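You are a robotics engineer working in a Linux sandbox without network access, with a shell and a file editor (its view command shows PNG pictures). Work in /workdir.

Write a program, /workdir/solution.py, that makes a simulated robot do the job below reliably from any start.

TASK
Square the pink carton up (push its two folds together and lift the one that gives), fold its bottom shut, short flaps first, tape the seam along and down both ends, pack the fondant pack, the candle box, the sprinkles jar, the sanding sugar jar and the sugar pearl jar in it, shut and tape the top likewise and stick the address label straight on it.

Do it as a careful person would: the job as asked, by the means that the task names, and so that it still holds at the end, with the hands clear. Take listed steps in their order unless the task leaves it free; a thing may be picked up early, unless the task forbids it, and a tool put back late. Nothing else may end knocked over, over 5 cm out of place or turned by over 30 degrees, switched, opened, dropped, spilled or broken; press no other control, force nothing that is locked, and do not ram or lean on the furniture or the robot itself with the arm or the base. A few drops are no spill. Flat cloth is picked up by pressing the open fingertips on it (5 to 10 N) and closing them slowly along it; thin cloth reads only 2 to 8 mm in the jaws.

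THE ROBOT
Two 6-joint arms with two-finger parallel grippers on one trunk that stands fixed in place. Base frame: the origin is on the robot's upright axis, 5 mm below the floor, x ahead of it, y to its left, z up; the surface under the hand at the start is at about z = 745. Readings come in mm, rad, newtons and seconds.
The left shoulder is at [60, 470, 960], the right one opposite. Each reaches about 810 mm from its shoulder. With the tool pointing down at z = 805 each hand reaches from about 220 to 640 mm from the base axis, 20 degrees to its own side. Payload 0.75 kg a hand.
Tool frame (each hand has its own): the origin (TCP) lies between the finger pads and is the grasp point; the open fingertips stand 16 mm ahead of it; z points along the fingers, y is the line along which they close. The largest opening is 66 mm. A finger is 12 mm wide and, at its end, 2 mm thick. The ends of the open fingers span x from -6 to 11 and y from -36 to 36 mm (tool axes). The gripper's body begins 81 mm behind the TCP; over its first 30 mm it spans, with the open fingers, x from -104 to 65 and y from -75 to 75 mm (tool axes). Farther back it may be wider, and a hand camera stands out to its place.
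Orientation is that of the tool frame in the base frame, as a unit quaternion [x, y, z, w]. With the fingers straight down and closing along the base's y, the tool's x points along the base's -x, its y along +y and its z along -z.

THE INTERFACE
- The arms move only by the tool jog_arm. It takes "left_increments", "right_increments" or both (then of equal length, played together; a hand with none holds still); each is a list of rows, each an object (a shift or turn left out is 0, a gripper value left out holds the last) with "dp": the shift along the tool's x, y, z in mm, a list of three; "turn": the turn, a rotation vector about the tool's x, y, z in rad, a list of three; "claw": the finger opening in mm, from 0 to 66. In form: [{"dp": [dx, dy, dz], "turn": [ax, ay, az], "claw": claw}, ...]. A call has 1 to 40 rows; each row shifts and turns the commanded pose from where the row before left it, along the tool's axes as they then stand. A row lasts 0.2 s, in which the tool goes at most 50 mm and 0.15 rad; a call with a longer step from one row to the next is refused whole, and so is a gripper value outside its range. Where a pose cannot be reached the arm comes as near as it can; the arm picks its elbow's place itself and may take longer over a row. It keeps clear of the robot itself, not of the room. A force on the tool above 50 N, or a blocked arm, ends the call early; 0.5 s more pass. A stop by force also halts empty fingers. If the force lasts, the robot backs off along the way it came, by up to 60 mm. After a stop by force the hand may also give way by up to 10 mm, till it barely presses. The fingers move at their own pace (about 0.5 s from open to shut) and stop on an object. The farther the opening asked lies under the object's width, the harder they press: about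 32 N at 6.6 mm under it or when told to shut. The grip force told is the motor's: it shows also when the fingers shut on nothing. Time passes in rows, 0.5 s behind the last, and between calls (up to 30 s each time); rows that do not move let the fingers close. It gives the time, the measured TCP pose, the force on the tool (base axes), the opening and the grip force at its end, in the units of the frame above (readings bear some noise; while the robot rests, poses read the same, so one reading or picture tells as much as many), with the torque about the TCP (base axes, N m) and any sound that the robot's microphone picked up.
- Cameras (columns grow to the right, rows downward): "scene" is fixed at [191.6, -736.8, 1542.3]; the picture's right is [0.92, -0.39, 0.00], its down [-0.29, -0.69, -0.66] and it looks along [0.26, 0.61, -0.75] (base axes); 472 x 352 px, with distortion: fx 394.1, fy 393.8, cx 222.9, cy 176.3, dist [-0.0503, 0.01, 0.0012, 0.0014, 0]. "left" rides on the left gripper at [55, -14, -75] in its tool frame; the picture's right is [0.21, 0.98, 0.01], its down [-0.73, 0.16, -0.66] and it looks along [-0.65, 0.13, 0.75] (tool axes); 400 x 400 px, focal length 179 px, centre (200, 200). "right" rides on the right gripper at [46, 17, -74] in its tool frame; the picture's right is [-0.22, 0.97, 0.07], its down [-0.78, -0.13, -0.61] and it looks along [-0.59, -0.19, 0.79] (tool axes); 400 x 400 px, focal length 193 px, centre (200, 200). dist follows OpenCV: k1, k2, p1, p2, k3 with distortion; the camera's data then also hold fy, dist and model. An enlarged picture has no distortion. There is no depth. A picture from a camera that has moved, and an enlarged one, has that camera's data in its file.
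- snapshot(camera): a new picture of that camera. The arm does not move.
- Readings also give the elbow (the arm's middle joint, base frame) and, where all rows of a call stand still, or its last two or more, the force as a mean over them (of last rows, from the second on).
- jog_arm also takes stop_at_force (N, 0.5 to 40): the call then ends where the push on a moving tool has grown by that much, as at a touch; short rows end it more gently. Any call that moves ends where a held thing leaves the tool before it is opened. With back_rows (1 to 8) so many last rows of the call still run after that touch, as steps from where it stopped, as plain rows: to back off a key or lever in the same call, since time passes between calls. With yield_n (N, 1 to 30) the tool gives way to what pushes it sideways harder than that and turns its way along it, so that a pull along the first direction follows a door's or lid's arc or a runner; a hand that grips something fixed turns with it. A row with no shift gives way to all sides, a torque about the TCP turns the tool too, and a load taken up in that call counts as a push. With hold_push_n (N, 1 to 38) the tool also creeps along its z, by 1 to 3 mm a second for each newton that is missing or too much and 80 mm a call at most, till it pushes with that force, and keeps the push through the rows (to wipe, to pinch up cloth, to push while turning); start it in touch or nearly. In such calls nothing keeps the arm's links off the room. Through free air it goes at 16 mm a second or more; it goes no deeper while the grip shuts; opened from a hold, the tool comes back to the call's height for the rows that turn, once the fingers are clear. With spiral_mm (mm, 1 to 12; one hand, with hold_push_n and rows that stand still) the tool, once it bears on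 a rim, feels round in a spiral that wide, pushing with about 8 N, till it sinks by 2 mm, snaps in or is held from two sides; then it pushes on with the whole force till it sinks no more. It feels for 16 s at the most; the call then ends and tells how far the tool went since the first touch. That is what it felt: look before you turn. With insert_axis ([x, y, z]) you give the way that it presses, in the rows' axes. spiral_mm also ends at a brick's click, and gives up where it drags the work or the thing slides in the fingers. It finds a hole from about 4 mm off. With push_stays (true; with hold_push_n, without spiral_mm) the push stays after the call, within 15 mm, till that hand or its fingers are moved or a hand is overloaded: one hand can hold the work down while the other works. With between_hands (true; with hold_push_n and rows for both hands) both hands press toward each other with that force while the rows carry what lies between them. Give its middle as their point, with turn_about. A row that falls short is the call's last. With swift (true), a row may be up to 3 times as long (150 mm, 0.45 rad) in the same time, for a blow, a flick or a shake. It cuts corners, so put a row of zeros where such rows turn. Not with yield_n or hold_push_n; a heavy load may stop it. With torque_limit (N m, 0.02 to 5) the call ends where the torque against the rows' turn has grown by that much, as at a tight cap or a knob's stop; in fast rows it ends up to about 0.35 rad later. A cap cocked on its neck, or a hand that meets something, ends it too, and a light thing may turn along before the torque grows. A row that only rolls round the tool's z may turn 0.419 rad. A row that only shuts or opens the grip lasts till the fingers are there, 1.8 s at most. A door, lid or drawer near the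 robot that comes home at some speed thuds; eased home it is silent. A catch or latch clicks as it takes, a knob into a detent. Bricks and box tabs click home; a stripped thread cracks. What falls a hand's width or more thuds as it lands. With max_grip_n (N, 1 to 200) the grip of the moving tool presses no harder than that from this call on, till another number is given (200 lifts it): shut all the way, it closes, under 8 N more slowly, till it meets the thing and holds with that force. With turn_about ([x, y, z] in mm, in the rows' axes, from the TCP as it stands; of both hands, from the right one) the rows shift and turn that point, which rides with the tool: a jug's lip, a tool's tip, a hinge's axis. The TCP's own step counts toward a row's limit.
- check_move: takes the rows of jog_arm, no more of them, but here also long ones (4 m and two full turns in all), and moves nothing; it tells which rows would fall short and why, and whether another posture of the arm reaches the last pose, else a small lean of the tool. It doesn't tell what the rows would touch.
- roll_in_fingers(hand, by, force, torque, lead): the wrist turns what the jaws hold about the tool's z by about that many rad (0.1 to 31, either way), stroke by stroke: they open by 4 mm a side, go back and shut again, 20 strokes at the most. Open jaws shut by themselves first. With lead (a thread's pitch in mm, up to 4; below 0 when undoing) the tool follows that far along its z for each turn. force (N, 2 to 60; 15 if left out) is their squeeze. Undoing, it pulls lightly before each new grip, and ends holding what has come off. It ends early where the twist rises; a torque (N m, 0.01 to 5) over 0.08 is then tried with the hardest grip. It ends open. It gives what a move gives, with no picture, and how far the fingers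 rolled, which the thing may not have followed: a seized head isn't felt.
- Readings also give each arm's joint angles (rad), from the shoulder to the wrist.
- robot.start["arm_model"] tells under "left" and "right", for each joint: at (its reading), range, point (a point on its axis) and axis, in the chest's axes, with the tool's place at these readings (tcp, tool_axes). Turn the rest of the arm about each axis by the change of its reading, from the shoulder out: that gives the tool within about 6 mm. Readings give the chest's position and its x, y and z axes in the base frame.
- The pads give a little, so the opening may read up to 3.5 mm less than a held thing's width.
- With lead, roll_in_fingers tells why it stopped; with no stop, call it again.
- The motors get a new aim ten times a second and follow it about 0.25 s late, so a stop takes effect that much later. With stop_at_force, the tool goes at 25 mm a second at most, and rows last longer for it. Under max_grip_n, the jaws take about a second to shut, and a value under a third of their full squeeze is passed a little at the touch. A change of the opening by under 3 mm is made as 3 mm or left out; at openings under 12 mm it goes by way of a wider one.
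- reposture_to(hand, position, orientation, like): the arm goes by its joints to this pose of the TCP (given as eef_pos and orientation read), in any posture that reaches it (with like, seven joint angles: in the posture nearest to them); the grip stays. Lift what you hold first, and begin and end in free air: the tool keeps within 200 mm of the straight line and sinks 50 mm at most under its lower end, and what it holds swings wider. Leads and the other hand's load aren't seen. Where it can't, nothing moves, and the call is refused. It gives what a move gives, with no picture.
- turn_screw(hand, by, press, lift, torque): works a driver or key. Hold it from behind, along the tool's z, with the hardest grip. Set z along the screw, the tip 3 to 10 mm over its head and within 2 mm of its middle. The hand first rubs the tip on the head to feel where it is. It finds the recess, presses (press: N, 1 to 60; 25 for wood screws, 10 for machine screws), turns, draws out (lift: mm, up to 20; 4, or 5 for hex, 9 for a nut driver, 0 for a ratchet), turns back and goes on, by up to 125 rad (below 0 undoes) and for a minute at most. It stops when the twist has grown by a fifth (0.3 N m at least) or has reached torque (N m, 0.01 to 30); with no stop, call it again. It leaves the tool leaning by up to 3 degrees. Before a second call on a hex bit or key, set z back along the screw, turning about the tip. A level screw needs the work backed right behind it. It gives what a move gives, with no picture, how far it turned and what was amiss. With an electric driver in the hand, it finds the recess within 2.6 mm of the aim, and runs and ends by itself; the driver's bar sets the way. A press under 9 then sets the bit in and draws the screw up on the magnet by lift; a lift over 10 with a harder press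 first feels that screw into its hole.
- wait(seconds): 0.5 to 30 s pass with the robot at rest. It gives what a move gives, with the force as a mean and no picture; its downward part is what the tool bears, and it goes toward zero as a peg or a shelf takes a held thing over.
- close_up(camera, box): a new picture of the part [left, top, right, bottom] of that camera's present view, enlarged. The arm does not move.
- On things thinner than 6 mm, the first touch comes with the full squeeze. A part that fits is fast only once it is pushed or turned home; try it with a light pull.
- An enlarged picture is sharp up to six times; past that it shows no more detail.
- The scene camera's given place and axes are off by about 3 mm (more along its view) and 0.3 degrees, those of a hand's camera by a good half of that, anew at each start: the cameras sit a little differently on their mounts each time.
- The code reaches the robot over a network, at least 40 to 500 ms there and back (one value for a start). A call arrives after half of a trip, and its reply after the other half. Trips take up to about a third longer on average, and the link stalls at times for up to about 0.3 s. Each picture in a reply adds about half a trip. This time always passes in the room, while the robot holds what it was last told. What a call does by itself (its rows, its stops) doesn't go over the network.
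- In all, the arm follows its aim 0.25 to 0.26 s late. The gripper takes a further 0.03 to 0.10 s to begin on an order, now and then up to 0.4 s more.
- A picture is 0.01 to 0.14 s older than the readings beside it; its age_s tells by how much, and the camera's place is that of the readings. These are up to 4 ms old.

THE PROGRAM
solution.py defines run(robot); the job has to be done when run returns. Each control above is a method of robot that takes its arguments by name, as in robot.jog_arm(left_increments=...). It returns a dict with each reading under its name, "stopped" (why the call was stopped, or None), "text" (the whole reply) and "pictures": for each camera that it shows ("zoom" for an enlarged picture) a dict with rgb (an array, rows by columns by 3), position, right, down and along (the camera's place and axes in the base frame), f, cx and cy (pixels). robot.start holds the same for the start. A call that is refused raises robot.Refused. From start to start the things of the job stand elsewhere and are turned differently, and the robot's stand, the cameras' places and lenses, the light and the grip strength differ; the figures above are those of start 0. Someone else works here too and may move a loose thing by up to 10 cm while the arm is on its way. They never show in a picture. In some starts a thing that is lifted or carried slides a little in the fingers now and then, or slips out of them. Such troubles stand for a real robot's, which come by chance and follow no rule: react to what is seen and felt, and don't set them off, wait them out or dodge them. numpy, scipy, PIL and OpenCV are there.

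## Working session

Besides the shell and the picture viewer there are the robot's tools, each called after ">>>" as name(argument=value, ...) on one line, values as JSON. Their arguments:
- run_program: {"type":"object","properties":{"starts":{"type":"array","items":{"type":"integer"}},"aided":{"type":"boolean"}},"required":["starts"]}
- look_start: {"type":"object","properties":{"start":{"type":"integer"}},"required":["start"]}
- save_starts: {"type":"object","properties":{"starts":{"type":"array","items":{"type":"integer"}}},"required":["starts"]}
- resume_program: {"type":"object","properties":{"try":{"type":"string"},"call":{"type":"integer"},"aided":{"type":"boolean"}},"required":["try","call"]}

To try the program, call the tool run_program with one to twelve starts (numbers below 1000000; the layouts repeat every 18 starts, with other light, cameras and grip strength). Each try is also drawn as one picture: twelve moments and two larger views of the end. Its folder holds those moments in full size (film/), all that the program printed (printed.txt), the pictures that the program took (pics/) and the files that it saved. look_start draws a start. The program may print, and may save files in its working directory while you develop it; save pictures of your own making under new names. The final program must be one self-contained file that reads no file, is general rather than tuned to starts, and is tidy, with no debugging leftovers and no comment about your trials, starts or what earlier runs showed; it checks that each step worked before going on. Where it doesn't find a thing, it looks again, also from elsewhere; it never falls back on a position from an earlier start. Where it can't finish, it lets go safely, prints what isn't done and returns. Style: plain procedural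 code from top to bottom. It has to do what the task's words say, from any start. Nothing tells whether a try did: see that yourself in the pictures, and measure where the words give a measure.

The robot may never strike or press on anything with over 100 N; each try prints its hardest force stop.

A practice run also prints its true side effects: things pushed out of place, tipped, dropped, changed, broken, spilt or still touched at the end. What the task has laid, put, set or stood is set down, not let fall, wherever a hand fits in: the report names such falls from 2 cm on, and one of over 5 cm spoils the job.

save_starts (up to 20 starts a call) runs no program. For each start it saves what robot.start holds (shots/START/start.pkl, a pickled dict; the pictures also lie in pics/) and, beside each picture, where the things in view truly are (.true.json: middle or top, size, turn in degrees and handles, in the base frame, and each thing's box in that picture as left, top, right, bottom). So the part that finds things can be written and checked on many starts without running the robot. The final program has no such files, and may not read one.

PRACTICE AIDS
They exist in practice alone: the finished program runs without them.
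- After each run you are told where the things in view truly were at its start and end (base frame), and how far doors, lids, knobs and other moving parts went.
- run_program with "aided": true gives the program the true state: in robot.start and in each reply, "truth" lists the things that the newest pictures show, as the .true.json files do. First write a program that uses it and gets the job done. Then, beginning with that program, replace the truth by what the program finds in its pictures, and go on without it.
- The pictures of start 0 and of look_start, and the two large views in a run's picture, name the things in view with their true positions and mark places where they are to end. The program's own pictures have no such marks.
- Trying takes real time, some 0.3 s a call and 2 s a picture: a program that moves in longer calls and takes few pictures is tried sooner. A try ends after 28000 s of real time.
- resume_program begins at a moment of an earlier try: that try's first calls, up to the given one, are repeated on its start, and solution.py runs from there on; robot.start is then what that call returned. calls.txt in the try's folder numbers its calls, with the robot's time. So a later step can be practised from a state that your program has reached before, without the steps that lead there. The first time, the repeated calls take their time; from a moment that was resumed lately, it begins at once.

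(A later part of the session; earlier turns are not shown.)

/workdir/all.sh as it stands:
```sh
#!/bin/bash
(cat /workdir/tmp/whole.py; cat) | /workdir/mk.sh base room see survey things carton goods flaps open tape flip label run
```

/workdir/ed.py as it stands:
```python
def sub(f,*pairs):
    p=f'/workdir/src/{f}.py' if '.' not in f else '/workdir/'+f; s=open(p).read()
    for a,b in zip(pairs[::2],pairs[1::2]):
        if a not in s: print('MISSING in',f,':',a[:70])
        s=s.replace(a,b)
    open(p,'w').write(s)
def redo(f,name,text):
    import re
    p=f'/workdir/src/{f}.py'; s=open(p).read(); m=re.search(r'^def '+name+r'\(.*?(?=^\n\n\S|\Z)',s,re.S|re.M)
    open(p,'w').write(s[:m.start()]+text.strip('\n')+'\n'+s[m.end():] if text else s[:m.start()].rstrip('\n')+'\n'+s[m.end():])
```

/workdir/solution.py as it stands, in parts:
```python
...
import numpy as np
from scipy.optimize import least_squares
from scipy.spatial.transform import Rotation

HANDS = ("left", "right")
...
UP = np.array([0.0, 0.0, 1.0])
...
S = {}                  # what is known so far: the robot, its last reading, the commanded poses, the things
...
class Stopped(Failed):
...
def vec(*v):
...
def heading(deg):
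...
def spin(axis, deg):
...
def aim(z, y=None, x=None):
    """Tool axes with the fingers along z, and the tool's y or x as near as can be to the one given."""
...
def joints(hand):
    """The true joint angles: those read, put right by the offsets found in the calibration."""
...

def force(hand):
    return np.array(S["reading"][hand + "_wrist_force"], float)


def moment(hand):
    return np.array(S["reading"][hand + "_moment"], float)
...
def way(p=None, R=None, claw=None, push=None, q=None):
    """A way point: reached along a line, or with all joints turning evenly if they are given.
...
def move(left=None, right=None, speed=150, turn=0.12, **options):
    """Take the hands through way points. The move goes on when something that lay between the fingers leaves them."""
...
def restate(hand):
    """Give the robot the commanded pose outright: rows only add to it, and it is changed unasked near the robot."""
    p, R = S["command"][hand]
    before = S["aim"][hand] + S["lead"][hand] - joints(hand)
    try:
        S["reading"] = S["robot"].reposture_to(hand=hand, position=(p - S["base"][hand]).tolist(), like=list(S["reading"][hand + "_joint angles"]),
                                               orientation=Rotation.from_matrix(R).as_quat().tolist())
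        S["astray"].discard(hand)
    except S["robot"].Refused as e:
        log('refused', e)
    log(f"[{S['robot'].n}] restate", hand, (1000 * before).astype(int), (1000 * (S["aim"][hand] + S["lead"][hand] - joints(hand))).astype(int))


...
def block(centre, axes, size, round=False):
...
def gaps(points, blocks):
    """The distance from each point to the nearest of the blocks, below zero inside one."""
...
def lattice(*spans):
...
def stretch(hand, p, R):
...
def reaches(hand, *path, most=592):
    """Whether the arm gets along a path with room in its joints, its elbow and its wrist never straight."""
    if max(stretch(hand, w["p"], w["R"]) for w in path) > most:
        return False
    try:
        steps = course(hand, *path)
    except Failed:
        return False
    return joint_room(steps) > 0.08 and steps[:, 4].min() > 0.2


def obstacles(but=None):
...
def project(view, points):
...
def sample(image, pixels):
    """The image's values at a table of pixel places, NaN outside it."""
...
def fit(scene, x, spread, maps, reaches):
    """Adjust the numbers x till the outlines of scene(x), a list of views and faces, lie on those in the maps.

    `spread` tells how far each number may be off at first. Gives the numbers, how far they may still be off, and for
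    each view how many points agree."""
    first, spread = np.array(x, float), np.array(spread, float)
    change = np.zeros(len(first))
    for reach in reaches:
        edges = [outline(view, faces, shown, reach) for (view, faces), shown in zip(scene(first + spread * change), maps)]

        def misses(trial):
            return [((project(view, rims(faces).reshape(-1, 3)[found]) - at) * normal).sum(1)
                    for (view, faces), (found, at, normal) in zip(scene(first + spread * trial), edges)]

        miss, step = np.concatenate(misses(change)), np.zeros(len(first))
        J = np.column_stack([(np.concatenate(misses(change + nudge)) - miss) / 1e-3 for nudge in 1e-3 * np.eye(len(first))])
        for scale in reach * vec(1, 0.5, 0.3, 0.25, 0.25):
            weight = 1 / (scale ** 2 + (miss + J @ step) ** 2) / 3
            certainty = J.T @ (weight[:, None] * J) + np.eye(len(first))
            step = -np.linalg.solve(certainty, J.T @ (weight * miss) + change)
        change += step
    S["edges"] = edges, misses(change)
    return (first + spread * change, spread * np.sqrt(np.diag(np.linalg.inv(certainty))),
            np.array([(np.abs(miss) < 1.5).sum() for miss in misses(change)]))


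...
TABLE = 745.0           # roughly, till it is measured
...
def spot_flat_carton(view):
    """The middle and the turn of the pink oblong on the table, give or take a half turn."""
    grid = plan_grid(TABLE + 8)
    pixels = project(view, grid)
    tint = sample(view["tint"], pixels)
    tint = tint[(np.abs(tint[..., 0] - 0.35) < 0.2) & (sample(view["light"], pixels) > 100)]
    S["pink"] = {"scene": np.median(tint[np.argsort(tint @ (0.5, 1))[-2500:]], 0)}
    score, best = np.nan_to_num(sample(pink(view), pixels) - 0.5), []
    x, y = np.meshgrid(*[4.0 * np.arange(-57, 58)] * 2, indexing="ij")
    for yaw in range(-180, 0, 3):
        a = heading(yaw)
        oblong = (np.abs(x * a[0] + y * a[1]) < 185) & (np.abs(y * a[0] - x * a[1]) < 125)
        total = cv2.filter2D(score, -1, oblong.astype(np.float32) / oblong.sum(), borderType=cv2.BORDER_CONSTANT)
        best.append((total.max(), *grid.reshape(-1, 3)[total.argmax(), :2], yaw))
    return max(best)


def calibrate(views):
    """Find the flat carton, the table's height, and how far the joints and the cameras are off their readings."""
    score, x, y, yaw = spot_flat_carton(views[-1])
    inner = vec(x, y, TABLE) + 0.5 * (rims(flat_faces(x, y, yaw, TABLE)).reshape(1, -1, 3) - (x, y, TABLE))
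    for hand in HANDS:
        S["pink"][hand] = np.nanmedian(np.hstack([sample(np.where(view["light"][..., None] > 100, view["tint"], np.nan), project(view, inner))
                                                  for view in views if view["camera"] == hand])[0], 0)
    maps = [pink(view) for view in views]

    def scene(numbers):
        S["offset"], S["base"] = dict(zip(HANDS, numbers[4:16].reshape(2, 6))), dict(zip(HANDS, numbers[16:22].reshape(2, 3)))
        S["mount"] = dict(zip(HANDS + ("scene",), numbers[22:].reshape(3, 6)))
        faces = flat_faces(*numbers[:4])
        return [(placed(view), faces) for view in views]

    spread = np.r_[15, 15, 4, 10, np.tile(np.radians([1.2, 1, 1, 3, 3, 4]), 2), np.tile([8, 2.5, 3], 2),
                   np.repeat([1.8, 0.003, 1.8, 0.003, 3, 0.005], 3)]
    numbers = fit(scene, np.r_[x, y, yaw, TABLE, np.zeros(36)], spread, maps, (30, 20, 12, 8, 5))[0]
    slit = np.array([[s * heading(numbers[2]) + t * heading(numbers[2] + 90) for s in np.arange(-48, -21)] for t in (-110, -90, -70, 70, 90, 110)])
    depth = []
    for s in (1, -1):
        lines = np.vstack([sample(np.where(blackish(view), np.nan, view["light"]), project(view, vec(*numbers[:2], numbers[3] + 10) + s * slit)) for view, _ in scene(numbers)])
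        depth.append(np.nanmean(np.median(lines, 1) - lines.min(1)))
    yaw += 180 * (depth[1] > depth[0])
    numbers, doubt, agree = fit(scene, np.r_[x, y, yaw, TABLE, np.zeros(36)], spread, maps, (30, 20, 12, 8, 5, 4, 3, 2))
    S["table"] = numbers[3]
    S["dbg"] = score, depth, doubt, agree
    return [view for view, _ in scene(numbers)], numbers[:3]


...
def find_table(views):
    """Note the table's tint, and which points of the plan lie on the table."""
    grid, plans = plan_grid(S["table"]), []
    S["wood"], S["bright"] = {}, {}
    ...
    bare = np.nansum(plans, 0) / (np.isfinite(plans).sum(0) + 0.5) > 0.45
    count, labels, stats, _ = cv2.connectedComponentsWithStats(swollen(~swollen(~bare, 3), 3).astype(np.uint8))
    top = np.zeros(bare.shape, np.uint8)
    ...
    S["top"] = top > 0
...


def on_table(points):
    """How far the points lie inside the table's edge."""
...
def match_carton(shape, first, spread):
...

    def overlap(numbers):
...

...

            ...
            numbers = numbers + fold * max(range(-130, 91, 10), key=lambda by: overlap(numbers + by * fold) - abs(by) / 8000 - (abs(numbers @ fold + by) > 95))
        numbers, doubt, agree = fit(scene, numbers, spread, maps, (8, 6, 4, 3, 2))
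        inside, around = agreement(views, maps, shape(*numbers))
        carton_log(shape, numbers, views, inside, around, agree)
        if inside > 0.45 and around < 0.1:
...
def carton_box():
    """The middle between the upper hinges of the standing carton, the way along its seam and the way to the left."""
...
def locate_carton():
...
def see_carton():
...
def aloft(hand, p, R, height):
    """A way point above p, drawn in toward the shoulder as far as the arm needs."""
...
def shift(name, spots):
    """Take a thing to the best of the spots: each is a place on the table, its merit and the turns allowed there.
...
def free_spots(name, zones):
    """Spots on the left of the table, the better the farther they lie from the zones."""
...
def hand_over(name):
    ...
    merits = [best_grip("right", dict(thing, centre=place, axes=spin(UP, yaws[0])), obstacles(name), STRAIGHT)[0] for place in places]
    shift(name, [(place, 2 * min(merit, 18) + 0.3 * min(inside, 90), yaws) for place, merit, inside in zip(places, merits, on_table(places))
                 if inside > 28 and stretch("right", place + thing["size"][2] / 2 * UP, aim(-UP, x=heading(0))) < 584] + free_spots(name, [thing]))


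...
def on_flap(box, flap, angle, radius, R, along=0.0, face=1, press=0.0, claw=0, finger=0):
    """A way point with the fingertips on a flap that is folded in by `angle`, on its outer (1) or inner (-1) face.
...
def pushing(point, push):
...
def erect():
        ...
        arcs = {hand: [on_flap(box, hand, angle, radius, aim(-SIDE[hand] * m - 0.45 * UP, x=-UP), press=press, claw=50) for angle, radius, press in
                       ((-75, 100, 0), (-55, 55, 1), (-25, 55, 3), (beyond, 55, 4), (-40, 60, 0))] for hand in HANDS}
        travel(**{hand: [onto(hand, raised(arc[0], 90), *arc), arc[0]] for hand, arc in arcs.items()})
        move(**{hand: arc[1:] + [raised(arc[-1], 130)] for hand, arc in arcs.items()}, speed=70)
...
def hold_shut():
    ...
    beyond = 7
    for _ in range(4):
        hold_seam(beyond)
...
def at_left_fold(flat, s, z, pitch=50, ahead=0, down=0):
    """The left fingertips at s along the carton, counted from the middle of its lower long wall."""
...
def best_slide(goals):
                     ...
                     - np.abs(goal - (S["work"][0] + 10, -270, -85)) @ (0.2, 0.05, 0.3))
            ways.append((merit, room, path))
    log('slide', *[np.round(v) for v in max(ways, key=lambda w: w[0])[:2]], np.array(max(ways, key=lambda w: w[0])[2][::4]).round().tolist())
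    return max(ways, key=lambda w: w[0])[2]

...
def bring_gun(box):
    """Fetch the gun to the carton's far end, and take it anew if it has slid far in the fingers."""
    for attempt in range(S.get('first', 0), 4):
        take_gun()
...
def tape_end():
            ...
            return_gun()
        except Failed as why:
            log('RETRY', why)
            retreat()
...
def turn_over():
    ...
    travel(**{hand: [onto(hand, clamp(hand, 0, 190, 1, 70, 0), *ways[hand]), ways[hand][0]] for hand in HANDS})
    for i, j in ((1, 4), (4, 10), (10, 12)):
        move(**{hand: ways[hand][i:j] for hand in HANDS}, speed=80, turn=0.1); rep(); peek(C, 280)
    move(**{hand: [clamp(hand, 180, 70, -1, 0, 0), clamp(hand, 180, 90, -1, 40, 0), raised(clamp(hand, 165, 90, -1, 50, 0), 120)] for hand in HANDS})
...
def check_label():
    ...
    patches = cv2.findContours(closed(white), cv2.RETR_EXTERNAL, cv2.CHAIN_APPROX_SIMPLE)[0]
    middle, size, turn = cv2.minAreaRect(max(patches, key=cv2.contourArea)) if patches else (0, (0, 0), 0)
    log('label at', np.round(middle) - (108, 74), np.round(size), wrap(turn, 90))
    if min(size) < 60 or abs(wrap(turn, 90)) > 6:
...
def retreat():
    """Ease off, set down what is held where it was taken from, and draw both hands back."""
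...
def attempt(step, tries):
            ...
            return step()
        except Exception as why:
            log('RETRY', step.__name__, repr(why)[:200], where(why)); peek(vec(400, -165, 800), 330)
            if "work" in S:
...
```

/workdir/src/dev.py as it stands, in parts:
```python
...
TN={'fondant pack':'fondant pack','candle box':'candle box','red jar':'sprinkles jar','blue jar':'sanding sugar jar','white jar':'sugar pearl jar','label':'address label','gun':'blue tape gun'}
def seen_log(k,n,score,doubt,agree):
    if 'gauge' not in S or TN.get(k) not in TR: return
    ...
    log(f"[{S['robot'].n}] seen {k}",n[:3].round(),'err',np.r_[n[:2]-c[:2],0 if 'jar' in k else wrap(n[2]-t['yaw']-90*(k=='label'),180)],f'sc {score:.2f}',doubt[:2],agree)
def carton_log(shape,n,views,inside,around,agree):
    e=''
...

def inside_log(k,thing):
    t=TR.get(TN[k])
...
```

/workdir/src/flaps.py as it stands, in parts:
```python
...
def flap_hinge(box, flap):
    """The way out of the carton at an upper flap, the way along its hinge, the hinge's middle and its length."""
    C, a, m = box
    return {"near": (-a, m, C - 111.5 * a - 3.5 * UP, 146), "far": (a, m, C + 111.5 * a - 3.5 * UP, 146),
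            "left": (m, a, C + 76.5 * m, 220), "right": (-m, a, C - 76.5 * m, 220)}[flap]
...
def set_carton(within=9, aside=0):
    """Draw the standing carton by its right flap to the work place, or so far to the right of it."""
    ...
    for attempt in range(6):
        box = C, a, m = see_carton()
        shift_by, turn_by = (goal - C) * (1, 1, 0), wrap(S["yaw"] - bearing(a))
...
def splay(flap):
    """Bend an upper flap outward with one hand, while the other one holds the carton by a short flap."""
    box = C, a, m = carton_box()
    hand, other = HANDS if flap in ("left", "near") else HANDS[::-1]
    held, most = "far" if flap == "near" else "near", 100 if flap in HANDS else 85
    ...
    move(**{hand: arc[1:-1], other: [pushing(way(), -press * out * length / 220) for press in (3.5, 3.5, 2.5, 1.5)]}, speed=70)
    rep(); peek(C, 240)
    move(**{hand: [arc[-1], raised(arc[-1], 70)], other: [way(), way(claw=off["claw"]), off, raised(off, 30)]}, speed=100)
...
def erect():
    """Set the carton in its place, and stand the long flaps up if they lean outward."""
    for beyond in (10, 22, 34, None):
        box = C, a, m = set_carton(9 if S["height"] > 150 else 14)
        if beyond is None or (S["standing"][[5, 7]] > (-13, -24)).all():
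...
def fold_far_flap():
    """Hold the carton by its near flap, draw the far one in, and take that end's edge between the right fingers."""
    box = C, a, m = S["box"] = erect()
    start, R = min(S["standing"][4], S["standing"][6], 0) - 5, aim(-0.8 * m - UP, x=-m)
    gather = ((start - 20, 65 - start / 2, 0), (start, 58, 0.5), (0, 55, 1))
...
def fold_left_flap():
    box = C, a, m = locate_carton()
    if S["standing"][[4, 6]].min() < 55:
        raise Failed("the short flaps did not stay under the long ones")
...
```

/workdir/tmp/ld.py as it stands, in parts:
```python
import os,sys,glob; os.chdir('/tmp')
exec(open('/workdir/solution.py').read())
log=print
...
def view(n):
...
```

```bash
cd /workdir; cat > strip.py <<'EOF'
"""Build the tidy solution.py from src/."""
import ast, re, sys, builtins
PARTS = "base room see survey things carton goods flaps open tape flip label run".split()
DEBUG = {"log", "rep", "peek", "mark", "tips", "rp", "seen_log", "carton_log", "inside_log", "tell", "zoom"}
text = "".join(open(f"/workdir/src/{p}.py").read() for p in PARTS)

def is_debug(n):
    if not (isinstance(n, ast.Expr) and isinstance(n.value, ast.Call)): return False
    f = n.value.func
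    return (isinstance(f, ast.Name) and f.id in DEBUG) or (isinstance(f, ast.Attribute) and isinstance(f.value, ast.Name) and f.value.id == "_LOG")

tree = ast.parse(text); lines = text.split("\n"); cuts = []
for node in ast.walk(tree):
    for field in ("body", "orelse", "finalbody"):
        body = getattr(node, field, None)
        if isinstance(body, list):
            for i, n in enumerate(body):
                if is_debug(n):
                    assert n.lineno == n.end_lineno
                    cuts.append((n.lineno - 1, n.col_offset, n.end_col_offset, "pass" if i == 0 and all(map(is_debug, body)) else "\0"))
for row, a, b, new in sorted(cuts, reverse=True):
    lines[row] = lines[row][:a] + new + lines[row][b:]
out = []
for l in lines:
    if "\0" in l:
        l = l.replace("; \0", "").replace("\0; ", "").replace("\0", "")
        if not l.strip(): continue
    if l.rstrip().endswith("#dev"): continue
    out.append(l)
text = "\n".join(out)
for old, new in (("except S[\"robot\"].Refused as e:", "except S[\"robot\"].Refused:"),
                 ("        except Failed as why:\n            retreat()", "        except Failed:\n            retreat()"),
                 ("        except Exception as why:\n            if \"work\"", "        except Exception:\n            if \"work\"")):
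    assert text.count(old) == 1, old
    text = text.replace(old, new)
open(sys.argv[1] if len(sys.argv) > 1 else "/workdir/solution.py", "w").write(text)

# unused and undefined names
tree = ast.parse(text)
top = {n.name for n in tree.body if isinstance(n, (ast.FunctionDef, ast.ClassDef))}
for n in tree.body:
    if isinstance(n, (ast.Import, ast.ImportFrom)): top |= {(a.asname or a.name) for a in n.names}
    if isinstance(n, ast.Assign): top |= {x.id for t in n.targets for x in ast.walk(t) if isinstance(x, ast.Name)}
used = {n.id for n in ast.walk(tree) if isinstance(n, ast.Name) and isinstance(n.ctx, ast.Load)}
print("unused globals", top - used - {"run"})
for f in tree.body:
    if isinstance(f, ast.FunctionDef):
        st = {n.id for n in ast.walk(f) if isinstance(n, ast.Name) and not isinstance(n.ctx, ast.Load)} | {n.arg for n in ast.walk(f) if isinstance(n, ast.arg)} \
            | {n.name for n in ast.walk(f) if isinstance(n, (ast.FunctionDef, ast.ExceptHandler)) and n is not f and n.name}
        ld = {n.id for n in ast.walk(f) if isinstance(n, ast.Name) and isinstance(n.ctx, ast.Load)}
        if st - ld - {"_"}: print("unused in", f.name, st - ld - {"_"})
        if ld - st - top - set(dir(builtins)): print("UNDEFINED in", f.name, ld - st - top - set(dir(builtins)))
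keys = re.findall(r'S(?:\[|\.get\(|\.pop\(|\.setdefault\()["\']([^"\']+)', text)
print("S keys used once", [k for k in set(keys) if len(re.findall(r'["\']%s["\']|\b%s=' % (k, k), text)) < 2])
print(len(text.split("\n")), "lines; longest", max(map(len, text.split("\n"))), "; over 140:", sum(len(l) > 140 for l in text.split("\n")))
EOF
cat > tmp/e.py <<'EOF'
from ed import *
sub('base','''    before = S["aim"][hand] + S["lead"][hand] - joints(hand)
''','''    before = S["aim"][hand] + S["lead"][hand] - joints(hand) #dev
''','from scipy.optimize import least_squares\n','')
sub('see','''    S["edges"] = edges, misses(change)
    return (first + spread * change, spread * np.sqrt(np.diag(np.linalg.inv(certainty))),
            np.array([(np.abs(miss) < 1.5).sum() for miss in misses(change)]))
''','''    return first + spread * change, spread * np.sqrt(np.diag(np.linalg.inv(certainty)))
''','''Gives the numbers, how far they may still be off, and for
    each view how many points agree."""''','''Gives the numbers, and how far they may still be off."""''')
sub('survey','return max(best)\n','return max(best)[1:]\n','score, x, y, yaw = spot','x, y, yaw = spot',
 'numbers, doubt, agree = fit(scene, np.r_[x, y, yaw, TABLE, np.zeros(36)], spread, maps, (30, 20, 12, 8, 5, 4, 3, 2))','numbers = fit(scene, np.r_[x, y, yaw, TABLE, np.zeros(36)], spread, maps, (30, 20, 12, 8, 5, 4, 3, 2))[0]',
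 '    S["dbg"] = score, depth, doubt, agree\n','')
sub('things','numbers, doubt, agree = fit','numbers, doubt = fit')
sub('carton','numbers, doubt, agree = fit(scene, numbers, spread, maps, (8, 6, 4, 3, 2))','numbers = fit(scene, numbers, spread, maps, (8, 6, 4, 3, 2))[0]','inside, around, agree)',"inside, around, '')")
sub('open','ways.append((merit, room, path))','ways.append((merit, path))',"""*[np.round(v) for v in max(ways, key=lambda w: w[0])[:2]], np.array(max(ways, key=lambda w: w[0])[2][::4])""","""np.round(max(ways, key=lambda w: w[0])[0]), np.array(max(ways, key=lambda w: w[0])[1][::4])""",
  '    return max(ways, key=lambda w: w[0])[2]','    return max(ways, key=lambda w: w[0])[1]')
sub('tape',"range(S.get('first', 0), 4)","range(4)")
sub('flip','''    for i, j in ((1, 4), (4, 10), (10, 12)):
        move(**{hand: ways[hand][i:j] for hand in HANDS}''','''    for stage in (slice(1, 4), slice(4, 10), slice(10, 12)):        # up, over and down
        move(**{hand: ways[hand][stage] for hand in HANDS}''')
EOF
PYTHONPATH=. python3 tmp/e.py; grep -n "least_squares" src/dev.py; python3 strip.py
```

```text
102:    G=rotmat(least_squares(f,vec(.01,.01,0)).x)@G0
unused globals {'force'}
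unused in find_table {'count'}
unused in splay {'C'}
unused in erect {'C', 'a'}
unused in fold_far_flap {'C'}
unused in fold_right_flap {'C'}
unused in fold_left_flap {'m', 'C'}
unused in hold_seam {'m', 'C'}
unused in roll_tape {'C'}
unused in check_label {'middle'}
S keys used once ['gun home']
2194 lines; longest 179 ; over 140: 33
```

```bash
cd /workdir; cat > tmp/e.py <<'EOF'
from ed import *
sub('base','''def force(hand):
    return np.array(S["reading"][hand + "_wrist_force"], float)


''','')
sub('dev','TR={}\n','TR={}\nfrom scipy.optimize import least_squares\ndef force(hand): return np.array(S["reading"][hand + "_wrist_force"], float)\n')
sub('things','count, labels, stats, _ =','_, labels, stats, _ =')
sub('flaps','''    box = C, a, m = carton_box()
    hand, other''','''    box = _, a, m = carton_box()
    hand, other''','box = C, a, m = set_carton(9 if','box = _, _, m = set_carton(9 if')
EOF
PYTHONPATH=. python3 tmp/e.py
sed -i 's/peek(C, 240)/peek(carton_box()[0], 240)/' src/flaps.py
cat > tmp/e.py <<'EOF'
from ed import *
sub('flaps','box = C, a, m = S["box"] = erect()','box = _, a, m = S["box"] = erect()','''    box = C, a, m = S["box"]
    arc''','''    box = _, a, m = S["box"]
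    arc''','''    box = C, a, m = locate_carton()
    if S''','''    box = _, a, _ = locate_carton()
    if S''','box = C, a, m = see_carton()','box = _, a, _ = see_carton()','''    box = C, a, m = locate_carton()
    hold''','''    box = _, a, _ = locate_carton()
    hold''')
sub('tape','''    C, a, m = box
    hold = pushing''','''    _, a, m = box
    hold = pushing''')
sub('label','    middle, size, turn = cv2','    _, size, turn = cv2',"np.round(middle) - (108, 74), ","")
EOF
PYTHONPATH=. python3 tmp/e.py; python3 strip.py; awk 'length>140 {print NR": "$0}' solution.py
```

```text
unused globals set()
UNDEFINED in set_carton {'m', 'C'}
S keys used once ['gun home']
2190 lines; longest 179 ; over 140: 33
338:         S["reading"] = S["robot"].reposture_to(hand=hand, position=(p - S["base"][hand]).tolist(), like=list(S["reading"][hand + "_joint angles"]),
683:         S["pink"][hand] = np.nanmedian(np.hstack([sample(np.where(view["light"][..., None] > 100, view["tint"], np.nan), project(view, inner))
696:     slit = np.array([[s * heading(numbers[2]) + t * heading(numbers[2] + 90) for s in np.arange(-48, -21)] for t in (-110, -90, -70, 70, 90, 110)])
699:         lines = np.vstack([sample(np.where(blackish(view), np.nan, view["light"]), project(view, vec(*numbers[:2], numbers[3] + 10) + s * slit)) for view, _ in scene(numbers)])
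763:             "lying jar": [(square * (length, width * c), height * (1 - s) / 2, height * (1 + s) / 2) for c, s, _ in map(heading, (15, 45, 75))],
801:     plans = np.array([sample(np.where(behind & (shown == 0), np.nan, shown), project(view, grid)) for view, shown, behind in zip(views, maps, hidden)])
843:         plain = {"jar": score > 0.42 if sizes else score > 0.52 and around < 0.18, "lying jar": inside - around > 0.4}.get(shape, inside > 0.35)
856:     ends = thing["centre"] + lattice((0.32, 0.46, 4), (-0.2, 0.2, 5), (0.45, 0, 1)) * vec([(1, 1, 1)], [(-1, 1, 1)]) * thing["size"] @ thing["axes"].T
857:     lid, foot = np.array([np.median(sample(np.where(blackish(view), np.nan, view["tint"] @ hue), project(view, ends)), 1) for view in views]).T
896:         seen = np.vstack([sample(np.dstack([view["tint"], view["light"], pink(view)]), project(view, grid[45:110:2, 60:270:2])) for view in own])
979:             numbers = numbers + fold * max(range(-130, 91, 10), key=lambda by: overlap(numbers + by * fold) - abs(by) / 8000 - (abs(numbers @ fold + by) > 95))
1115:     move(**{hand: [way(claw=claw), way(), way(), way(p - strip * UP), way(), way(p), way(p - 50 * R[:, 2]), aloft(hand, p - 50 * R[:, 2], R, 210)]},
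1156:         for spot, merit, yaws in sorted(spots, key=lambda spot: -spot[1]) + [(thing["centre"], -200, [S["seen"][name][2], *range(0, 360, 30)])]:
1184:     places = places[(on_table(places) > half + 10) & (gaps(np.array([places, places + (height - 20) * UP]), obstacles(name)).min(0) > half + 8)]
1218:                  if inside > 28 and stretch("right", place + thing["size"][2] / 2 * UP, aim(-UP, x=heading(0))) < 584] + free_spots(name, [thing]))
1245:         votes.append(np.where((np.abs(at_rim[..., :2]) < (108, 73)).all(-1), [sample(shown, project(view, level)) for level in grid], np.nan))
1261:     thing["walls"] = packed_goods() + [block(C + axes @ (*middle, -50), axes, (300, 300, 100)) for middle in ((260, 0), (-260, 0), (0, 225), (0, -225))]
1369:            ((25, 70, 0), (10, 55, 0), (-0.3 * most, 48, 2), (-0.6 * most, 48, 3), (-0.8 * most, 48, 4), (-most, 48, 5), (-0.5 * most, 52, 0))]
1401:         arcs = {hand: [on_flap(box, hand, angle, radius, aim(-SIDE[hand] * m - 0.45 * UP, x=-UP), press=press, claw=50) for angle, radius, press in
1414:     hold = [on_flap(box, "near", angle, radius, R, 15, 1, press, 50, 1) for angle, radius, press in gather] + [on_flap(box, "near", 3, 55, R, 15)]
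1445:     return [fork(95, 47, along, 0, 10, roll, claw) for along, roll, claw in ((22, 0, 66), (30, 15, 66), (30, 50, 66), (30, 75, 56), (30, 85, 50))]
1475:         move(right=arc[1:-2], left=[pushing(way(), -back * m - 14 * UP) for back in (2, 3.5, 4, 3)], speed=60)      # the empty carton slides easily
1497:     both = [on_flap(box, "right", angle, 46, aim(-UP, x=-a), 10, 1, press, 66, -1) for angle, press in ((15, 0), (45, 2), (70, 5), (90, 14))]
1610:     jammed = press_on("right", [pushing(point, 12 * (drag - UP)) for point, drag in zip(ways, drags[:1] + drags)], speed=45, turn=0.05, hold_push_n=9)
1677:     stand = [block(S["work"] + 30 * heading(S["yaw"]), spin(UP, S["yaw"]), (440, 230, 200)), block(S["work"], np.eye(3), (290, 290, 200), True)]
1720:     move(left=[at_left_fold(flat, -112, 3, 41), at_left_fold(flat, -122, 25, 42), at_left_fold(flat, -145, 100, 42), at_left_fold(flat, -230, 190, 45)], speed=80)
1735:         move(left=[at_left_fold(flat, -116, 1, 50, min(push, 9), 3)] * 2, right=[at_right_fold(flat, 370 * c - 115, 370 * h + height - 6.5, 81, push * c, push * h)] * 2, speed=40)
1782:     ways = [way(edge + spin(a, -t) @ grip + draw * t / 90 + 0.08 * min(t, 70, 4 * (90 - t)) * UP, spin(a, -max(t, 28)) @ aim(b, x=a)) for t in range(0, 91, 10)]
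1797: GUN_POINTS = ROLLER + np.vstack([lattice((-154, -46, 3), (6, 114, 3), (-28, 28, 2)), lattice((0, 14, 2), (-14, 14, 2), (-28, 28, 2))]) @ GUN_AXES.T
1818:         if on_table(rollers).min() > min(on_table(rollers)[0] - 5, 25) and reaches("right", raised(ways[0], 100), *ways, raised(ways[-1], 115)):
1988:     travel(left=[way(), raised(anchor, 30 * UP + 15 * m), raised(anchor, 90 * UP + 100 * m)], right=[way(), way(), raised(cut[-1], 50 * a - 150 * m)])
2046:     steps = [(0, 106, 1, 40, 0), (0, 106, 1, 0, 0), (0, 106, 1)] + [(turned, 200, 0) for turned in range(0, 181, 30)] + [(180, 110, -1), (180, 66, -1)]
2054:     move(**{hand: [clamp(hand, 180, 70, -1, 0, 0), clamp(hand, 180, 90, -1, 40, 0), raised(clamp(hand, 165, 90, -1, 50, 0), 120)] for hand in HANDS})
```

```bash
cd /workdir; cat ed.py; cat > tmp/e.py <<'EOF'
from ed import *
sub('flaps','''        box = _, a, _ = see_carton()
        shift_by''','''        box = C, a, m = see_carton()
        shift_by''')
EOF
PYTHONPATH=. python3 tmp/e.py; python3 strip.py tmp/before.py
cat > tmp/e.py <<'EOF'
from ed import *
def br(part, *pairs):
    """break a line at | ; the number is the indent"""
    for text, ind in zip(pairs[::2], pairs[1::2]):
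        sub(part, text.replace('¦',' '), text.replace('¦','\n'+' '*ind))
sub('base','''position=(p - S["base"][hand]).tolist(), like=list(S["reading"][hand + "_joint angles"]),
                                               orientation=Rotation.from_matrix(R).as_quat().tolist())''','''position=(p - S["base"][hand]).tolist(),
                                               orientation=Rotation.from_matrix(R).as_quat().tolist(),
                                               like=list(S["reading"][hand + "_joint angles"]))''')
br('survey','view["tint"], np.nan),¦project(view, inner))',57,'np.arange(-48, -21)]¦for t in',21,'np.nan, view["light"]),¦project(view, vec(*numbers',34)
br('things','height * (1 + s) / 2)¦for c, s, _',26,'project(view, grid))¦for view, shown, behind',22,'around < 0.18,¦"lying jar": inside',17,
   'project(view, ends)), 1)¦for view in views',26,'60:270:2]))¦for view in own',26)
sub('things','''    ends = thing["centre"] + lattice((0.32, 0.46, 4), (-0.2, 0.2, 5), (0.45, 0, 1)) * vec([(1, 1, 1)], [(-1, 1, 1)]) * thing["size"] @ thing["axes"].T
''','''    ends = lattice((0.32, 0.46, 4), (-0.2, 0.2, 5), (0.45, 0, 1)) * vec([(1, 1, 1)], [(-1, 1, 1)])
    ends = thing["centre"] + ends * thing["size"] @ thing["axes"].T
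''')
sub('carton','''            numbers = numbers + fold * max(range(-130, 91, 10), key=lambda by: overlap(numbers + by * fold) - abs(by) / 8000 - (abs(numbers @ fold + by) > 95))
''','''            merits = {by: overlap(numbers + by * fold) - abs(by) / 8000 - (abs(numbers @ fold + by) > 95) for by in range(-130, 91, 10)}
            numbers = numbers + fold * max(merits, key=merits.get)
''')
sub('goods','''way(p), way(p - 50 * R[:, 2]), aloft(hand, p - 50 * R[:, 2], R, 210)]},
         speed=120''','''way(p),
                   way(p - 50 * R[:, 2]), aloft(hand, p - 50 * R[:, 2], R, 210)]}, speed=120''',
 '''        for spot, merit, yaws in sorted(spots, key=lambda spot: -spot[1]) + [(thing["centre"], -200, [S["seen"][name][2], *range(0, 360, 30)])]:
''','''        home = thing["centre"], -200, [S["seen"][name][2], *range(0, 360, 30)]
        for spot, merit, yaws in sorted(spots, key=lambda spot: -spot[1]) + [home]:
''','''    places = places[(on_table(places) > half + 10) & (gaps(np.array([places, places + (height - 20) * UP]), obstacles(name)).min(0) > half + 8)]
''','''    room = gaps(np.array([places, places + (height - 20) * UP]), obstacles(name)).min(0)
    places = places[(on_table(places) > half + 10) & (room > half + 8)]
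''','''    shift(name, [(place, 2 * min(merit, 18) + 0.3 * min(inside, 90), yaws) for place, merit, inside in zip(places, merits, on_table(places))
                 if inside > 28 and stretch("right", place + thing["size"][2] / 2 * UP, aim(-UP, x=heading(0))) < 584] + free_spots(name, [thing]))
''','''    spots = [(place, 2 * min(merit, 18) + 0.3 * min(inside, 90), yaws) for place, merit, inside in zip(places, merits, on_table(places))
             if inside > 28 and stretch("right", place + thing["size"][2] / 2 * UP, aim(-UP, x=heading(0))) < 584]
    shift(name, spots + free_spots(name, [thing]))
''')
br('goods','(108, 73)).all(-1),¦[sample(shown',30,'(300, 300, 100))¦for middle in',39)
br('flaps','(-0.6 * most, 48, 3),¦(-0.8 * most',12,'press=press, claw=50)¦for angle, radius, press in',23,'roll, claw)¦for along, roll, claw',12,'press, 66, -1)¦for angle, press in ((15',12)
sub('flaps','''for angle, radius, press in
                       ((-75, 100''','''for angle, radius, press in ((-75, 100''','''(-40, 60, 0))] for hand in HANDS}''','''(-40, 60, 0))]
                for hand in HANDS}''',
 '''in gather] + [on_flap(box, "near", 3, 55, R, 15)]''','''in gather]
    hold.append(on_flap(box, "near", 3, 55, R, 15))''',
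 '''    else:
        move(right=arc[1:-2], left=[pushing(way(), -back * m - 14 * UP) for back in (2, 3.5, 4, 3)], speed=60)      # the empty carton slides easily''',
 '''    else:       # the empty carton slides easily
        move(right=arc[1:-2], left=[pushing(way(), -back * m - 14 * UP) for back in (2, 3.5, 4, 3)], speed=60)''')
br('open','drags[:1] + drags)],¦speed=45',22,'(440, 230, 200)),¦block(S',13,'25, 42),¦at_left_fold(flat, -145',15,'min(push, 9), 3)] * 2,¦right=[at',13,'4 * (90 - t)) * UP,¦spin(a, -max',16)
br('tape','(-28, 28, 2)),¦lattice((0, 14, 2)',33,'90 * UP + 100 * m)],¦right=[way()',11)
sub('tape','''        if on_table(rollers).min() > min(on_table(rollers)[0] - 5, 25) and''','''        inside = on_table(rollers)
        if inside.min() > min(inside[0] - 5, 25) and''')
sub('flip','''    steps = [(0, 106, 1, 40, 0), (0, 106, 1, 0, 0), (0, 106, 1)] + [(turned, 200, 0) for turned in range(0, 181, 30)] + [(180, 110, -1), (180, 66, -1)]''',
'''    steps = [(0, 106, 1, 40, 0), (0, 106, 1, 0, 0), (0, 106, 1), *[(turned, 200, 0) for turned in range(0, 181, 30)],
             (180, 110, -1), (180, 66, -1)]''')
br('flip','90, -1, 50, 0), 120)]¦for hand in HANDS',12)
EOF
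PYTHONPATH=. python3 tmp/e.py; python3 strip.py; python3 - <<'EOF'
import ast,difflib
a,b=[ast.unparse(ast.parse(open(f).read())).split('\n') for f in('/workdir/tmp/before.py','/workdir/solution.py')]
print('\n'.join(l[:170] for l in difflib.unified_diff(a,b,n=0,lineterm='') if l[0] in '+-'))
EOF
grep -n "'" solution.py | grep -v '"""' | grep -v "#" | head; grep -n ";" solution.py | grep -v '"""' | grep -v "#"
```

```text
def sub(f,*pairs):
    p=f'/workdir/src/{f}.py' if '.' not in f else '/workdir/'+f; s=open(p).read()
    for a,b in zip(pairs[::2],pairs[1::2]):
        if a not in s: print('MISSING in',f,':',a[:70])
        s=s.replace(a,b)
    open(p,'w').write(s)
def redo(f,name,text):
    import re
    p=f'/workdir/src/{f}.py'; s=open(p).read(); m=re.search(r'^def '+name+r'\(.*?(?=^\n\n\S|\Z)',s,re.S|re.M)
    open(p,'w').write(s[:m.start()]+text.strip('\n')+'\n'+s[m.end():] if text else s[:m.start()].rstrip('\n')+'\n'+s[m.end():])
unused globals set()
S keys used once ['gun home']
2190 lines; longest 179 ; over 140: 33
unused globals set()
S keys used once ['gun home']
2221 lines; longest 140 ; over 140: 0
--- 
+++ 
-        S['reading'] = S['robot'].reposture_to(hand=hand, position=(p - S['base'][hand]).tolist(), like=list(S['reading'][hand + '_joint angles']), orientation=Rotation.
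+        S['reading'] = S['robot'].reposture_to(hand=hand, position=(p - S['base'][hand]).tolist(), orientation=Rotation.from_matrix(R).as_quat().tolist(), like=list(S['r
-    ends = thing['centre'] + lattice((0.32, 0.46, 4), (-0.2, 0.2, 5), (0.45, 0, 1)) * vec([(1, 1, 1)], [(-1, 1, 1)]) * thing['size'] @ thing['axes'].T
+    ends = lattice((0.32, 0.46, 4), (-0.2, 0.2, 5), (0.45, 0, 1)) * vec([(1, 1, 1)], [(-1, 1, 1)])
+    ends = thing['centre'] + ends * thing['size'] @ thing['axes'].T
-            numbers = numbers + fold * max(range(-130, 91, 10), key=lambda by: overlap(numbers + by * fold) - abs(by) / 8000 - (abs(numbers @ fold + by) > 95))
+            merits = {by: overlap(numbers + by * fold) - abs(by) / 8000 - (abs(numbers @ fold + by) > 95) for by in range(-130, 91, 10)}
+            numbers = numbers + fold * max(merits, key=merits.get)
-        for spot, merit, yaws in sorted(spots, key=lambda spot: -spot[1]) + [(thing['centre'], -200, [S['seen'][name][2], *range(0, 360, 30)])]:
+        home = (thing['centre'], -200, [S['seen'][name][2], *range(0, 360, 30)])
+        for spot, merit, yaws in sorted(spots, key=lambda spot: -spot[1]) + [home]:
-    places = places[(on_table(places) > half + 10) & (gaps(np.array([places, places + (height - 20) * UP]), obstacles(name)).min(0) > half + 8)]
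+    room = gaps(np.array([places, places + (height - 20) * UP]), obstacles(name)).min(0)
+    places = places[(on_table(places) > half + 10) & (room > half + 8)]
-    shift(name, [(place, 2 * min(merit, 18) + 0.3 * min(inside, 90), yaws) for place, merit, inside in zip(places, merits, on_table(places)) if inside > 28 and stretch('
+    spots = [(place, 2 * min(merit, 18) + 0.3 * min(inside, 90), yaws) for place, merit, inside in zip(places, merits, on_table(places)) if inside > 28 and stretch('righ
+    shift(name, spots + free_spots(name, [thing]))
-    hold = [on_flap(box, 'near', angle, radius, R, 15, 1, press, 50, 1) for angle, radius, press in gather] + [on_flap(box, 'near', 3, 55, R, 15)]
+    hold = [on_flap(box, 'near', angle, radius, R, 15, 1, press, 50, 1) for angle, radius, press in gather]
+    hold.append(on_flap(box, 'near', 3, 55, R, 15))
-        if on_table(rollers).min() > min(on_table(rollers)[0] - 5, 25) and reaches('right', raised(ways[0], 100), *ways, raised(ways[-1], 115)):
+        inside = on_table(rollers)
+        if inside.min() > min(inside[0] - 5, 25) and reaches('right', raised(ways[0], 100), *ways, raised(ways[-1], 115)):
-    steps = [(0, 106, 1, 40, 0), (0, 106, 1, 0, 0), (0, 106, 1)] + [(turned, 200, 0) for turned in range(0, 181, 30)] + [(180, 110, -1), (180, 66, -1)]
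+    steps = [(0, 106, 1, 40, 0), (0, 106, 1, 0, 0), (0, 106, 1), *[(turned, 200, 0) for turned in range(0, 181, 30)], (180, 110, -1), (180, 66, -1)]
230:    A row holds the joint angles, the motors' lead, the part of it that is a push, the way that each joint last
298:            for hand in part if "row's line" in stopped else HANDS:
299:                take_stock(hand, passed[hand] if "row's line" in stopped else None)
366:        raise Failed(f"the {hand} arm does not reach {np.round(path[0]['p'])}")
2090:        raise Failed("the carton's open end is not up")
2218:            print(f"Stopped: {why}. Not done: {', '.join(name for name, _, _ in STEPS[i:])}.")
1949:    The gun twists in the fingers, so the wrist turns on till it bears enough or the tape is heard to run off; at the
```

>>> run_program(starts=[100,101,102,103,104,105,106,107,108,109,110,111])

```text
start 100: the program ran to its end; ended at 394 s after 226 calls; force stops 0; side effects: none; picture: runs/149_start100/film.png
truly, at the start (base frame, mm): pink carton middle [330.0, -201.0, 743.0], turned -78.0 degrees; fondant pack middle [323.0, 197.0, 757.0], turned 49.0 degrees; pink carton inside top [287.0, -211.0, 819.0], turned -78.0 degrees; candle box middle [306.0, 61.0, 753.0], turned -154.0 degrees; sprinkles jar middle [407.0, -33.0, 778.0], turned 4.0 degrees; sanding sugar jar middle [307.0, -49.0, 778.0], turned -102.0 degrees; sugar pearl jar middle [388.0, 42.0, 778.0], turned 39.0 degrees; address label middle [443.0, 152.0, 816.0], turned -95.0 degrees; label feeder middle [469.0, 150.0, 778.0], turned -95.0 degrees; pink carton left top flap middle [406.0, -149.0, 749.0], turned to 0.0 degrees (shut 90.0, open 0.0); pink carton left wall middle [323.0, -167.0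, 749.0], turned to 2.0 degrees (shut 90.0, open 0.0); pink carton left bottom flap middle [240.0, -185.0, 749.0], turned to 0.0 degrees (shut 90.0, open 0.0); pink carton front top flap middle [417.0, -182.0, 743.0], turned to 0.0 degrees (shut 90.0, open 0.0); pink carton front bottom flap middle [243.0, -220.0, 743.0], turned to 0.0 degrees (shut 90.0, open 0.0); pink carton back wall middle [362.0, -348.0, 752.0], turned to 178.0 degrees (shut 90.0, open 0.0); pink carton back bottom flap middle [275.0, -367.0, 752.0], turned to 0.0 degrees (shut 90.0, open 0.0)
truly, at the end (base frame, mm): pink carton middle [419.0, -290.0, 743.0], turned -16.0 degrees; fondant pack middle [323.0, 197.0, 757.0], turned 49.0 degrees; candle box middle [306.0, 61.0, 753.0], turned -154.0 degrees; sprinkles jar middle [368.0, 294.0, 778.0], turned 34.0 degrees; sanding sugar jar middle [223.0, 189.0, 778.0], turned -87.0 degrees; sugar pearl jar middle [278.0, 267.0, 778.0], turned 86.0 degrees; address label middle [443.0, 152.0, 816.0], turned -95.0 degrees; pink carton back bottom flap middle [429.0, -385.0, 893.0], turned to -1.0 degrees (shut 90.0, open 0.0); pink carton left bottom flap middle [305.0, -346.0, 818.0], turned to -1.1 degrees (shut 90.0, open 0.0); pink carton back wall middle [453.0, -299.0, 892.0], turned to 103.6 degrees (shut 90.0, open 0.0); pink carton left wall middle [328.0, -264.0, 818.0], turned to 76.4 degrees (shut 90.0, open 0.0); label feeder middle [469.0, 150.0, 778.0], turned -95.0 degrees; pink carton back top flap middle [477.0, -214.0, 892.0], turned to 0.9 degrees (shut 90.0, open 0.0); pink carton left top flap middle [351.0, -182.0, 818.0], turned to -1.0 degrees (shut 90.0, open 0.0); pink carton front bottom flap middle [395.0, -375.0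, 743.0], turned to 1.2 degrees (shut 90.0, open 0.0); pink carton right bottom flap middle [521.0, -407.0, 817.0], turned to -0.0 degrees (shut 90.0, open 0.0)
truly, parts that move: pink carton left top flap turns from 90 (shut) to 0 (open) degrees: 0 at the start, -1 to 0 on the way, -1 at the end; pink carton left wall turns from 90 (shut) to 0 (open) degrees: 2 at the start, 2 to 129.3 on the way, 76.4 at the end; pink carton left bottom flap turns from 90 (shut) to 0 (open) degrees: 0 at the start, -1.1 to 0 on the way, -1.1 at the end; pink carton front top flap turns from 90 (shut) to 0 (open) degrees: 0 at the start, 0 to 0.9 on the way, 0.9 at the end; pink carton front bottom flap turns from 90 (shut) to 0 (open) degrees: 0 at the start, 0 to 1.2 on the way, 1.2 at the end; pink carton back wall turns from 90 (shut) to 0 (open) degrees: 178 at the start, 50.7 to 178 on the way, 103.6 at the end; pink carton back bottom flap turns from 90 (shut) to 0 (open) degrees: 0 at the start, -1.9 to 0.1 on the way, -1 at the end; pink carton back top flap turns from 90 (shut) to 0 (open) degrees: 0 at the start, -0.3 to 0.9 on the way, 0.9 at the end
Stopped: the carton does not stand as it should. Not done: folding its bottom, taping its bottom, turning it over, opening its top, packing the goods, folding its top, taping its top, sticking the label on.

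start 101: the program ran to its end; ended at 1354 s after 707 calls; force stops 0; side effects: none; picture: runs/149_start101/film.png
truly, at the start (base frame, mm): pink carton middle [394.0, -224.0, 737.0], turned -74.0 degrees; fondant pack middle [418.0, 166.0, 751.0], turned -23.0 degrees; pink carton inside top [351.0, -237.0, 813.0], turned -74.0 degrees; candle box middle [319.0, -23.0, 747.0], turned -115.0 degrees; sprinkles jar middle [515.0, -63.0, 767.0], turned 27.0 degrees; sanding sugar jar middle [628.0, -69.0, 767.0], turned 148.0 degrees; sugar pearl jar middle [419.0, -7.0, 767.0], turned 147.0 degrees; address label middle [549.0, 86.0, 810.0], turned -110.0 degrees; pink carton left wall middle [384.0, -191.0, 743.0], turned to 2.0 degrees (shut 90.0, open 0.0); pink carton left bottom flap middle [302.0, -214.0, 743.0], turned to 0.0 degrees (shut 90.0, open 0.0); pink carton front bottom flap middle [308.0, -249.0, 737.0], turned to 0.0 degrees (shut 90.0, open 0.0); pink carton left top flap middle [466.0, -167.0, 743.0], turned to 0.0 degrees (shut 90.0, open 0.0); pink carton front top flap middle [479.0, -200.0, 737.0], turned to 0.0 degrees (shut 90.0, open 0.0); pink carton back wall middle [435.0, -369.0, 746.0], turned to 178.0 degrees (shut 90.0, open 0.0); pink carton back bottom flap middle [350.0, -393.0, 746.0], turned to 0.0 degrees (shut 90.0, open 0.0); label feeder middle [574.0, 78.0, 772.0], turned -110.0 degrees
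truly, at the end (base frame, mm): pink carton middle [397.0, -240.0, 787.0], turned 164.0 degrees; address label middle [428.0, -152.0, 840.0], turned -104.0 degrees; pink carton front top flap middle [407.0, -203.0, 838.0], turned to 90.2 degrees (shut 90.0, open 0.0); pink carton right top flap middle [349.0, -148.0, 834.0], turned to 90.0 degrees (shut 90.0, open 0.0); pink carton back top flap middle [434.0, -130.0, 838.0], turned to 90.3 degrees (shut 90.0, open 0.0); pink carton back wall middle [444.0, -93.0, 787.0], turned to 87.6 degrees (shut 90.0, open 0.0); pink carton right wall middle [313.0, -136.0, 787.0], turned to 92.4 degrees (shut 90.0, open 0.0); label feeder middle [574.0, 78.0, 772.0], turned -110.0 degrees; pink carton left top flap middle [492.0, -185.0, 834.0], turned to 90.0 degrees (shut 90.0, open 0.0); pink carton left wall middle [528.0, -197.0, 787.0], turned to 92.4 degrees (shut 90.0, open 0.0)
truly, parts that move: pink carton left wall turns from 90 (shut) to 0 (open) degrees: 2 at the start, 2 to 135 on the way, 92.4 at the end; pink carton left bottom flap turns from 90 (shut) to 0 (open) degrees: 0 at the start, -0.1 to 106.2 on the way, 89.7 at the end; pink carton front bottom flap turns from 90 (shut) to 0 (open) degrees: 0 at the start, -0.9 to 90.3 on the way, 90 at the end; pink carton left top flap turns from 90 (shut) to 0 (open) degrees: 0 at the start, -93.6 to 110.5 on the way, 90 at the end; pink carton front top flap turns from 90 (shut) to 0 (open) degrees: 0 at the start, -103.1 to 90.3 on the way, 90.2 at the end; pink carton back wall turns from 90 (shut) to 0 (open) degrees: 178 at the start, 45 to 178 on the way, 87.6 at the end; pink carton back bottom flap turns from 90 (shut) to 0 (open) degrees: 0 at the start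, -1.4 to 90.3 on the way, 90 at the end; pink carton right bottom flap turns from 90 (shut) to 0 (open) degrees: -0 at the start, -0 to 157 on the way, 89.7 at the end
The carton is packed, taped and labelled.

start 102: the program ran to its end; ended at 1076 s after 663 calls; force stops 0; side effects: none; picture: runs/149_start102/film.png
truly, at the start (base frame, mm): fondant pack middle [287.0, 55.0, 759.0], turned -98.0 degrees; pink carton inside top [417.0, -257.0, 821.0], turned 12.0 degrees; candle box middle [417.0, 138.0, 754.0], turned 78.0 degrees; sprinkles jar middle [345.0, 232.0, 776.0], turned -41.0 degrees; sanding sugar jar middle [465.0, 9.0, 776.0], turned -91.0 degrees; sugar pearl jar middle [488.0, 251.0, 776.0], turned 85.0 degrees; address label middle [573.0, 36.0, 817.0], turned -93.0 degrees; pink carton left top flap middle [356.0, -138.0, 750.0], turned to 0.0 degrees (shut 90.0, open 0.0); pink carton left wall middle [373.0, -221.0, 750.0], turned to 2.0 degrees (shut 90.0, open 0.0); pink carton front top flap middle [389.0, -127.0, 744.0], turned to 0.0 degrees (shut 90.0, open 0.0); pink carton left bottom flap middle [391.0, -304.0, 750.0], turned to 0.0 degrees (shut 90.0, open 0.0); pink carton front bottom flap middle [426.0, -301.0, 744.0], turned to 0.0 degrees (shut 90.0, open 0.0); pink carton back top flap middle [536.0, -96.0, 753.0], turned to 0.0 degrees (shut 90.0, open 0.0); pink carton back wall middle [554.0, -183.0, 753.0], turned to 178.0 degrees (shut 90.0, open 0.0); pink carton back bottom flap middle [572.0, -270.0, 753.0], turned to 0.0 degrees (shut 90.0, open 0.0)
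truly, at the end (base frame, mm): pink carton middle [388.0, -242.0, 794.0], turned 164.0 degrees; address label middle [421.0, -169.0, 847.0], turned -108.0 degrees; pink carton front top flap middle [398.0, -205.0, 845.0], turned to 90.2 degrees (shut 90.0, open 0.0); pink carton right top flap middle [340.0, -149.0, 841.0], turned to 90.0 degrees (shut 90.0, open 0.0); pink carton back top flap middle [424.0, -132.0, 845.0], turned to 90.3 degrees (shut 90.0, open 0.0); pink carton back wall middle [434.0, -95.0, 794.0], turned to 88.6 degrees (shut 90.0, open 0.0); pink carton right wall middle [304.0, -137.0, 794.0], turned to 91.4 degrees (shut 90.0, open 0.0); pink carton left top flap middle [482.0, -188.0, 841.0], turned to 90.0 degrees (shut 90.0, open 0.0); pink carton right bottom flap middle [340.0, -149.0, 748.0], turned to 89.7 degrees (shut 90.0, open 0.0); label feeder middle [599.0, 35.0, 780.0], turned -93.0 degrees; pink carton left wall middle [518.0, -200.0, 794.0], turned to 91.4 degrees (shut 90.0, open 0.0)
truly, parts that move: pink carton left top flap turns from 90 (shut) to 0 (open) degrees: 0 at the start, -92.8 to 107.2 on the way, 90 at the end; pink carton left wall turns from 90 (shut) to 0 (open) degrees: 2 at the start, 2 to 135 on the way, 91.4 at the end; pink carton front top flap turns from 90 (shut) to 0 (open) degrees: 0 at the start, -102.2 to 90.3 on the way, 90.2 at the end; pink carton left bottom flap turns from 90 (shut) to 0 (open) degrees: 0 at the start, -1 to 104.5 on the way, 89.7 at the end; pink carton front bottom flap turns from 90 (shut) to 0 (open) degrees: 0 at the start, -1.5 to 90.3 on the way, 90 at the end; pink carton back top flap turns from 90 (shut) to 0 (open) degrees: 0 at the start, -108.2 to 90.3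 on the way, 90.3 at the end; pink carton back wall turns from 90 (shut) to 0 (open) degrees: 178 at the start, 45 to 178 on the way, 88.6 at the end; pink carton back bottom flap turns from 90 (shut) to 0 (open) degrees: 0 at the start, 0 to 90.3 on the way, 90 at the end
The carton is packed, taped and labelled.

start 103: the program ran to its end; ended at 1247 s after 668 calls; force stops 0; side effects: none; picture: runs/149_start103/film.png
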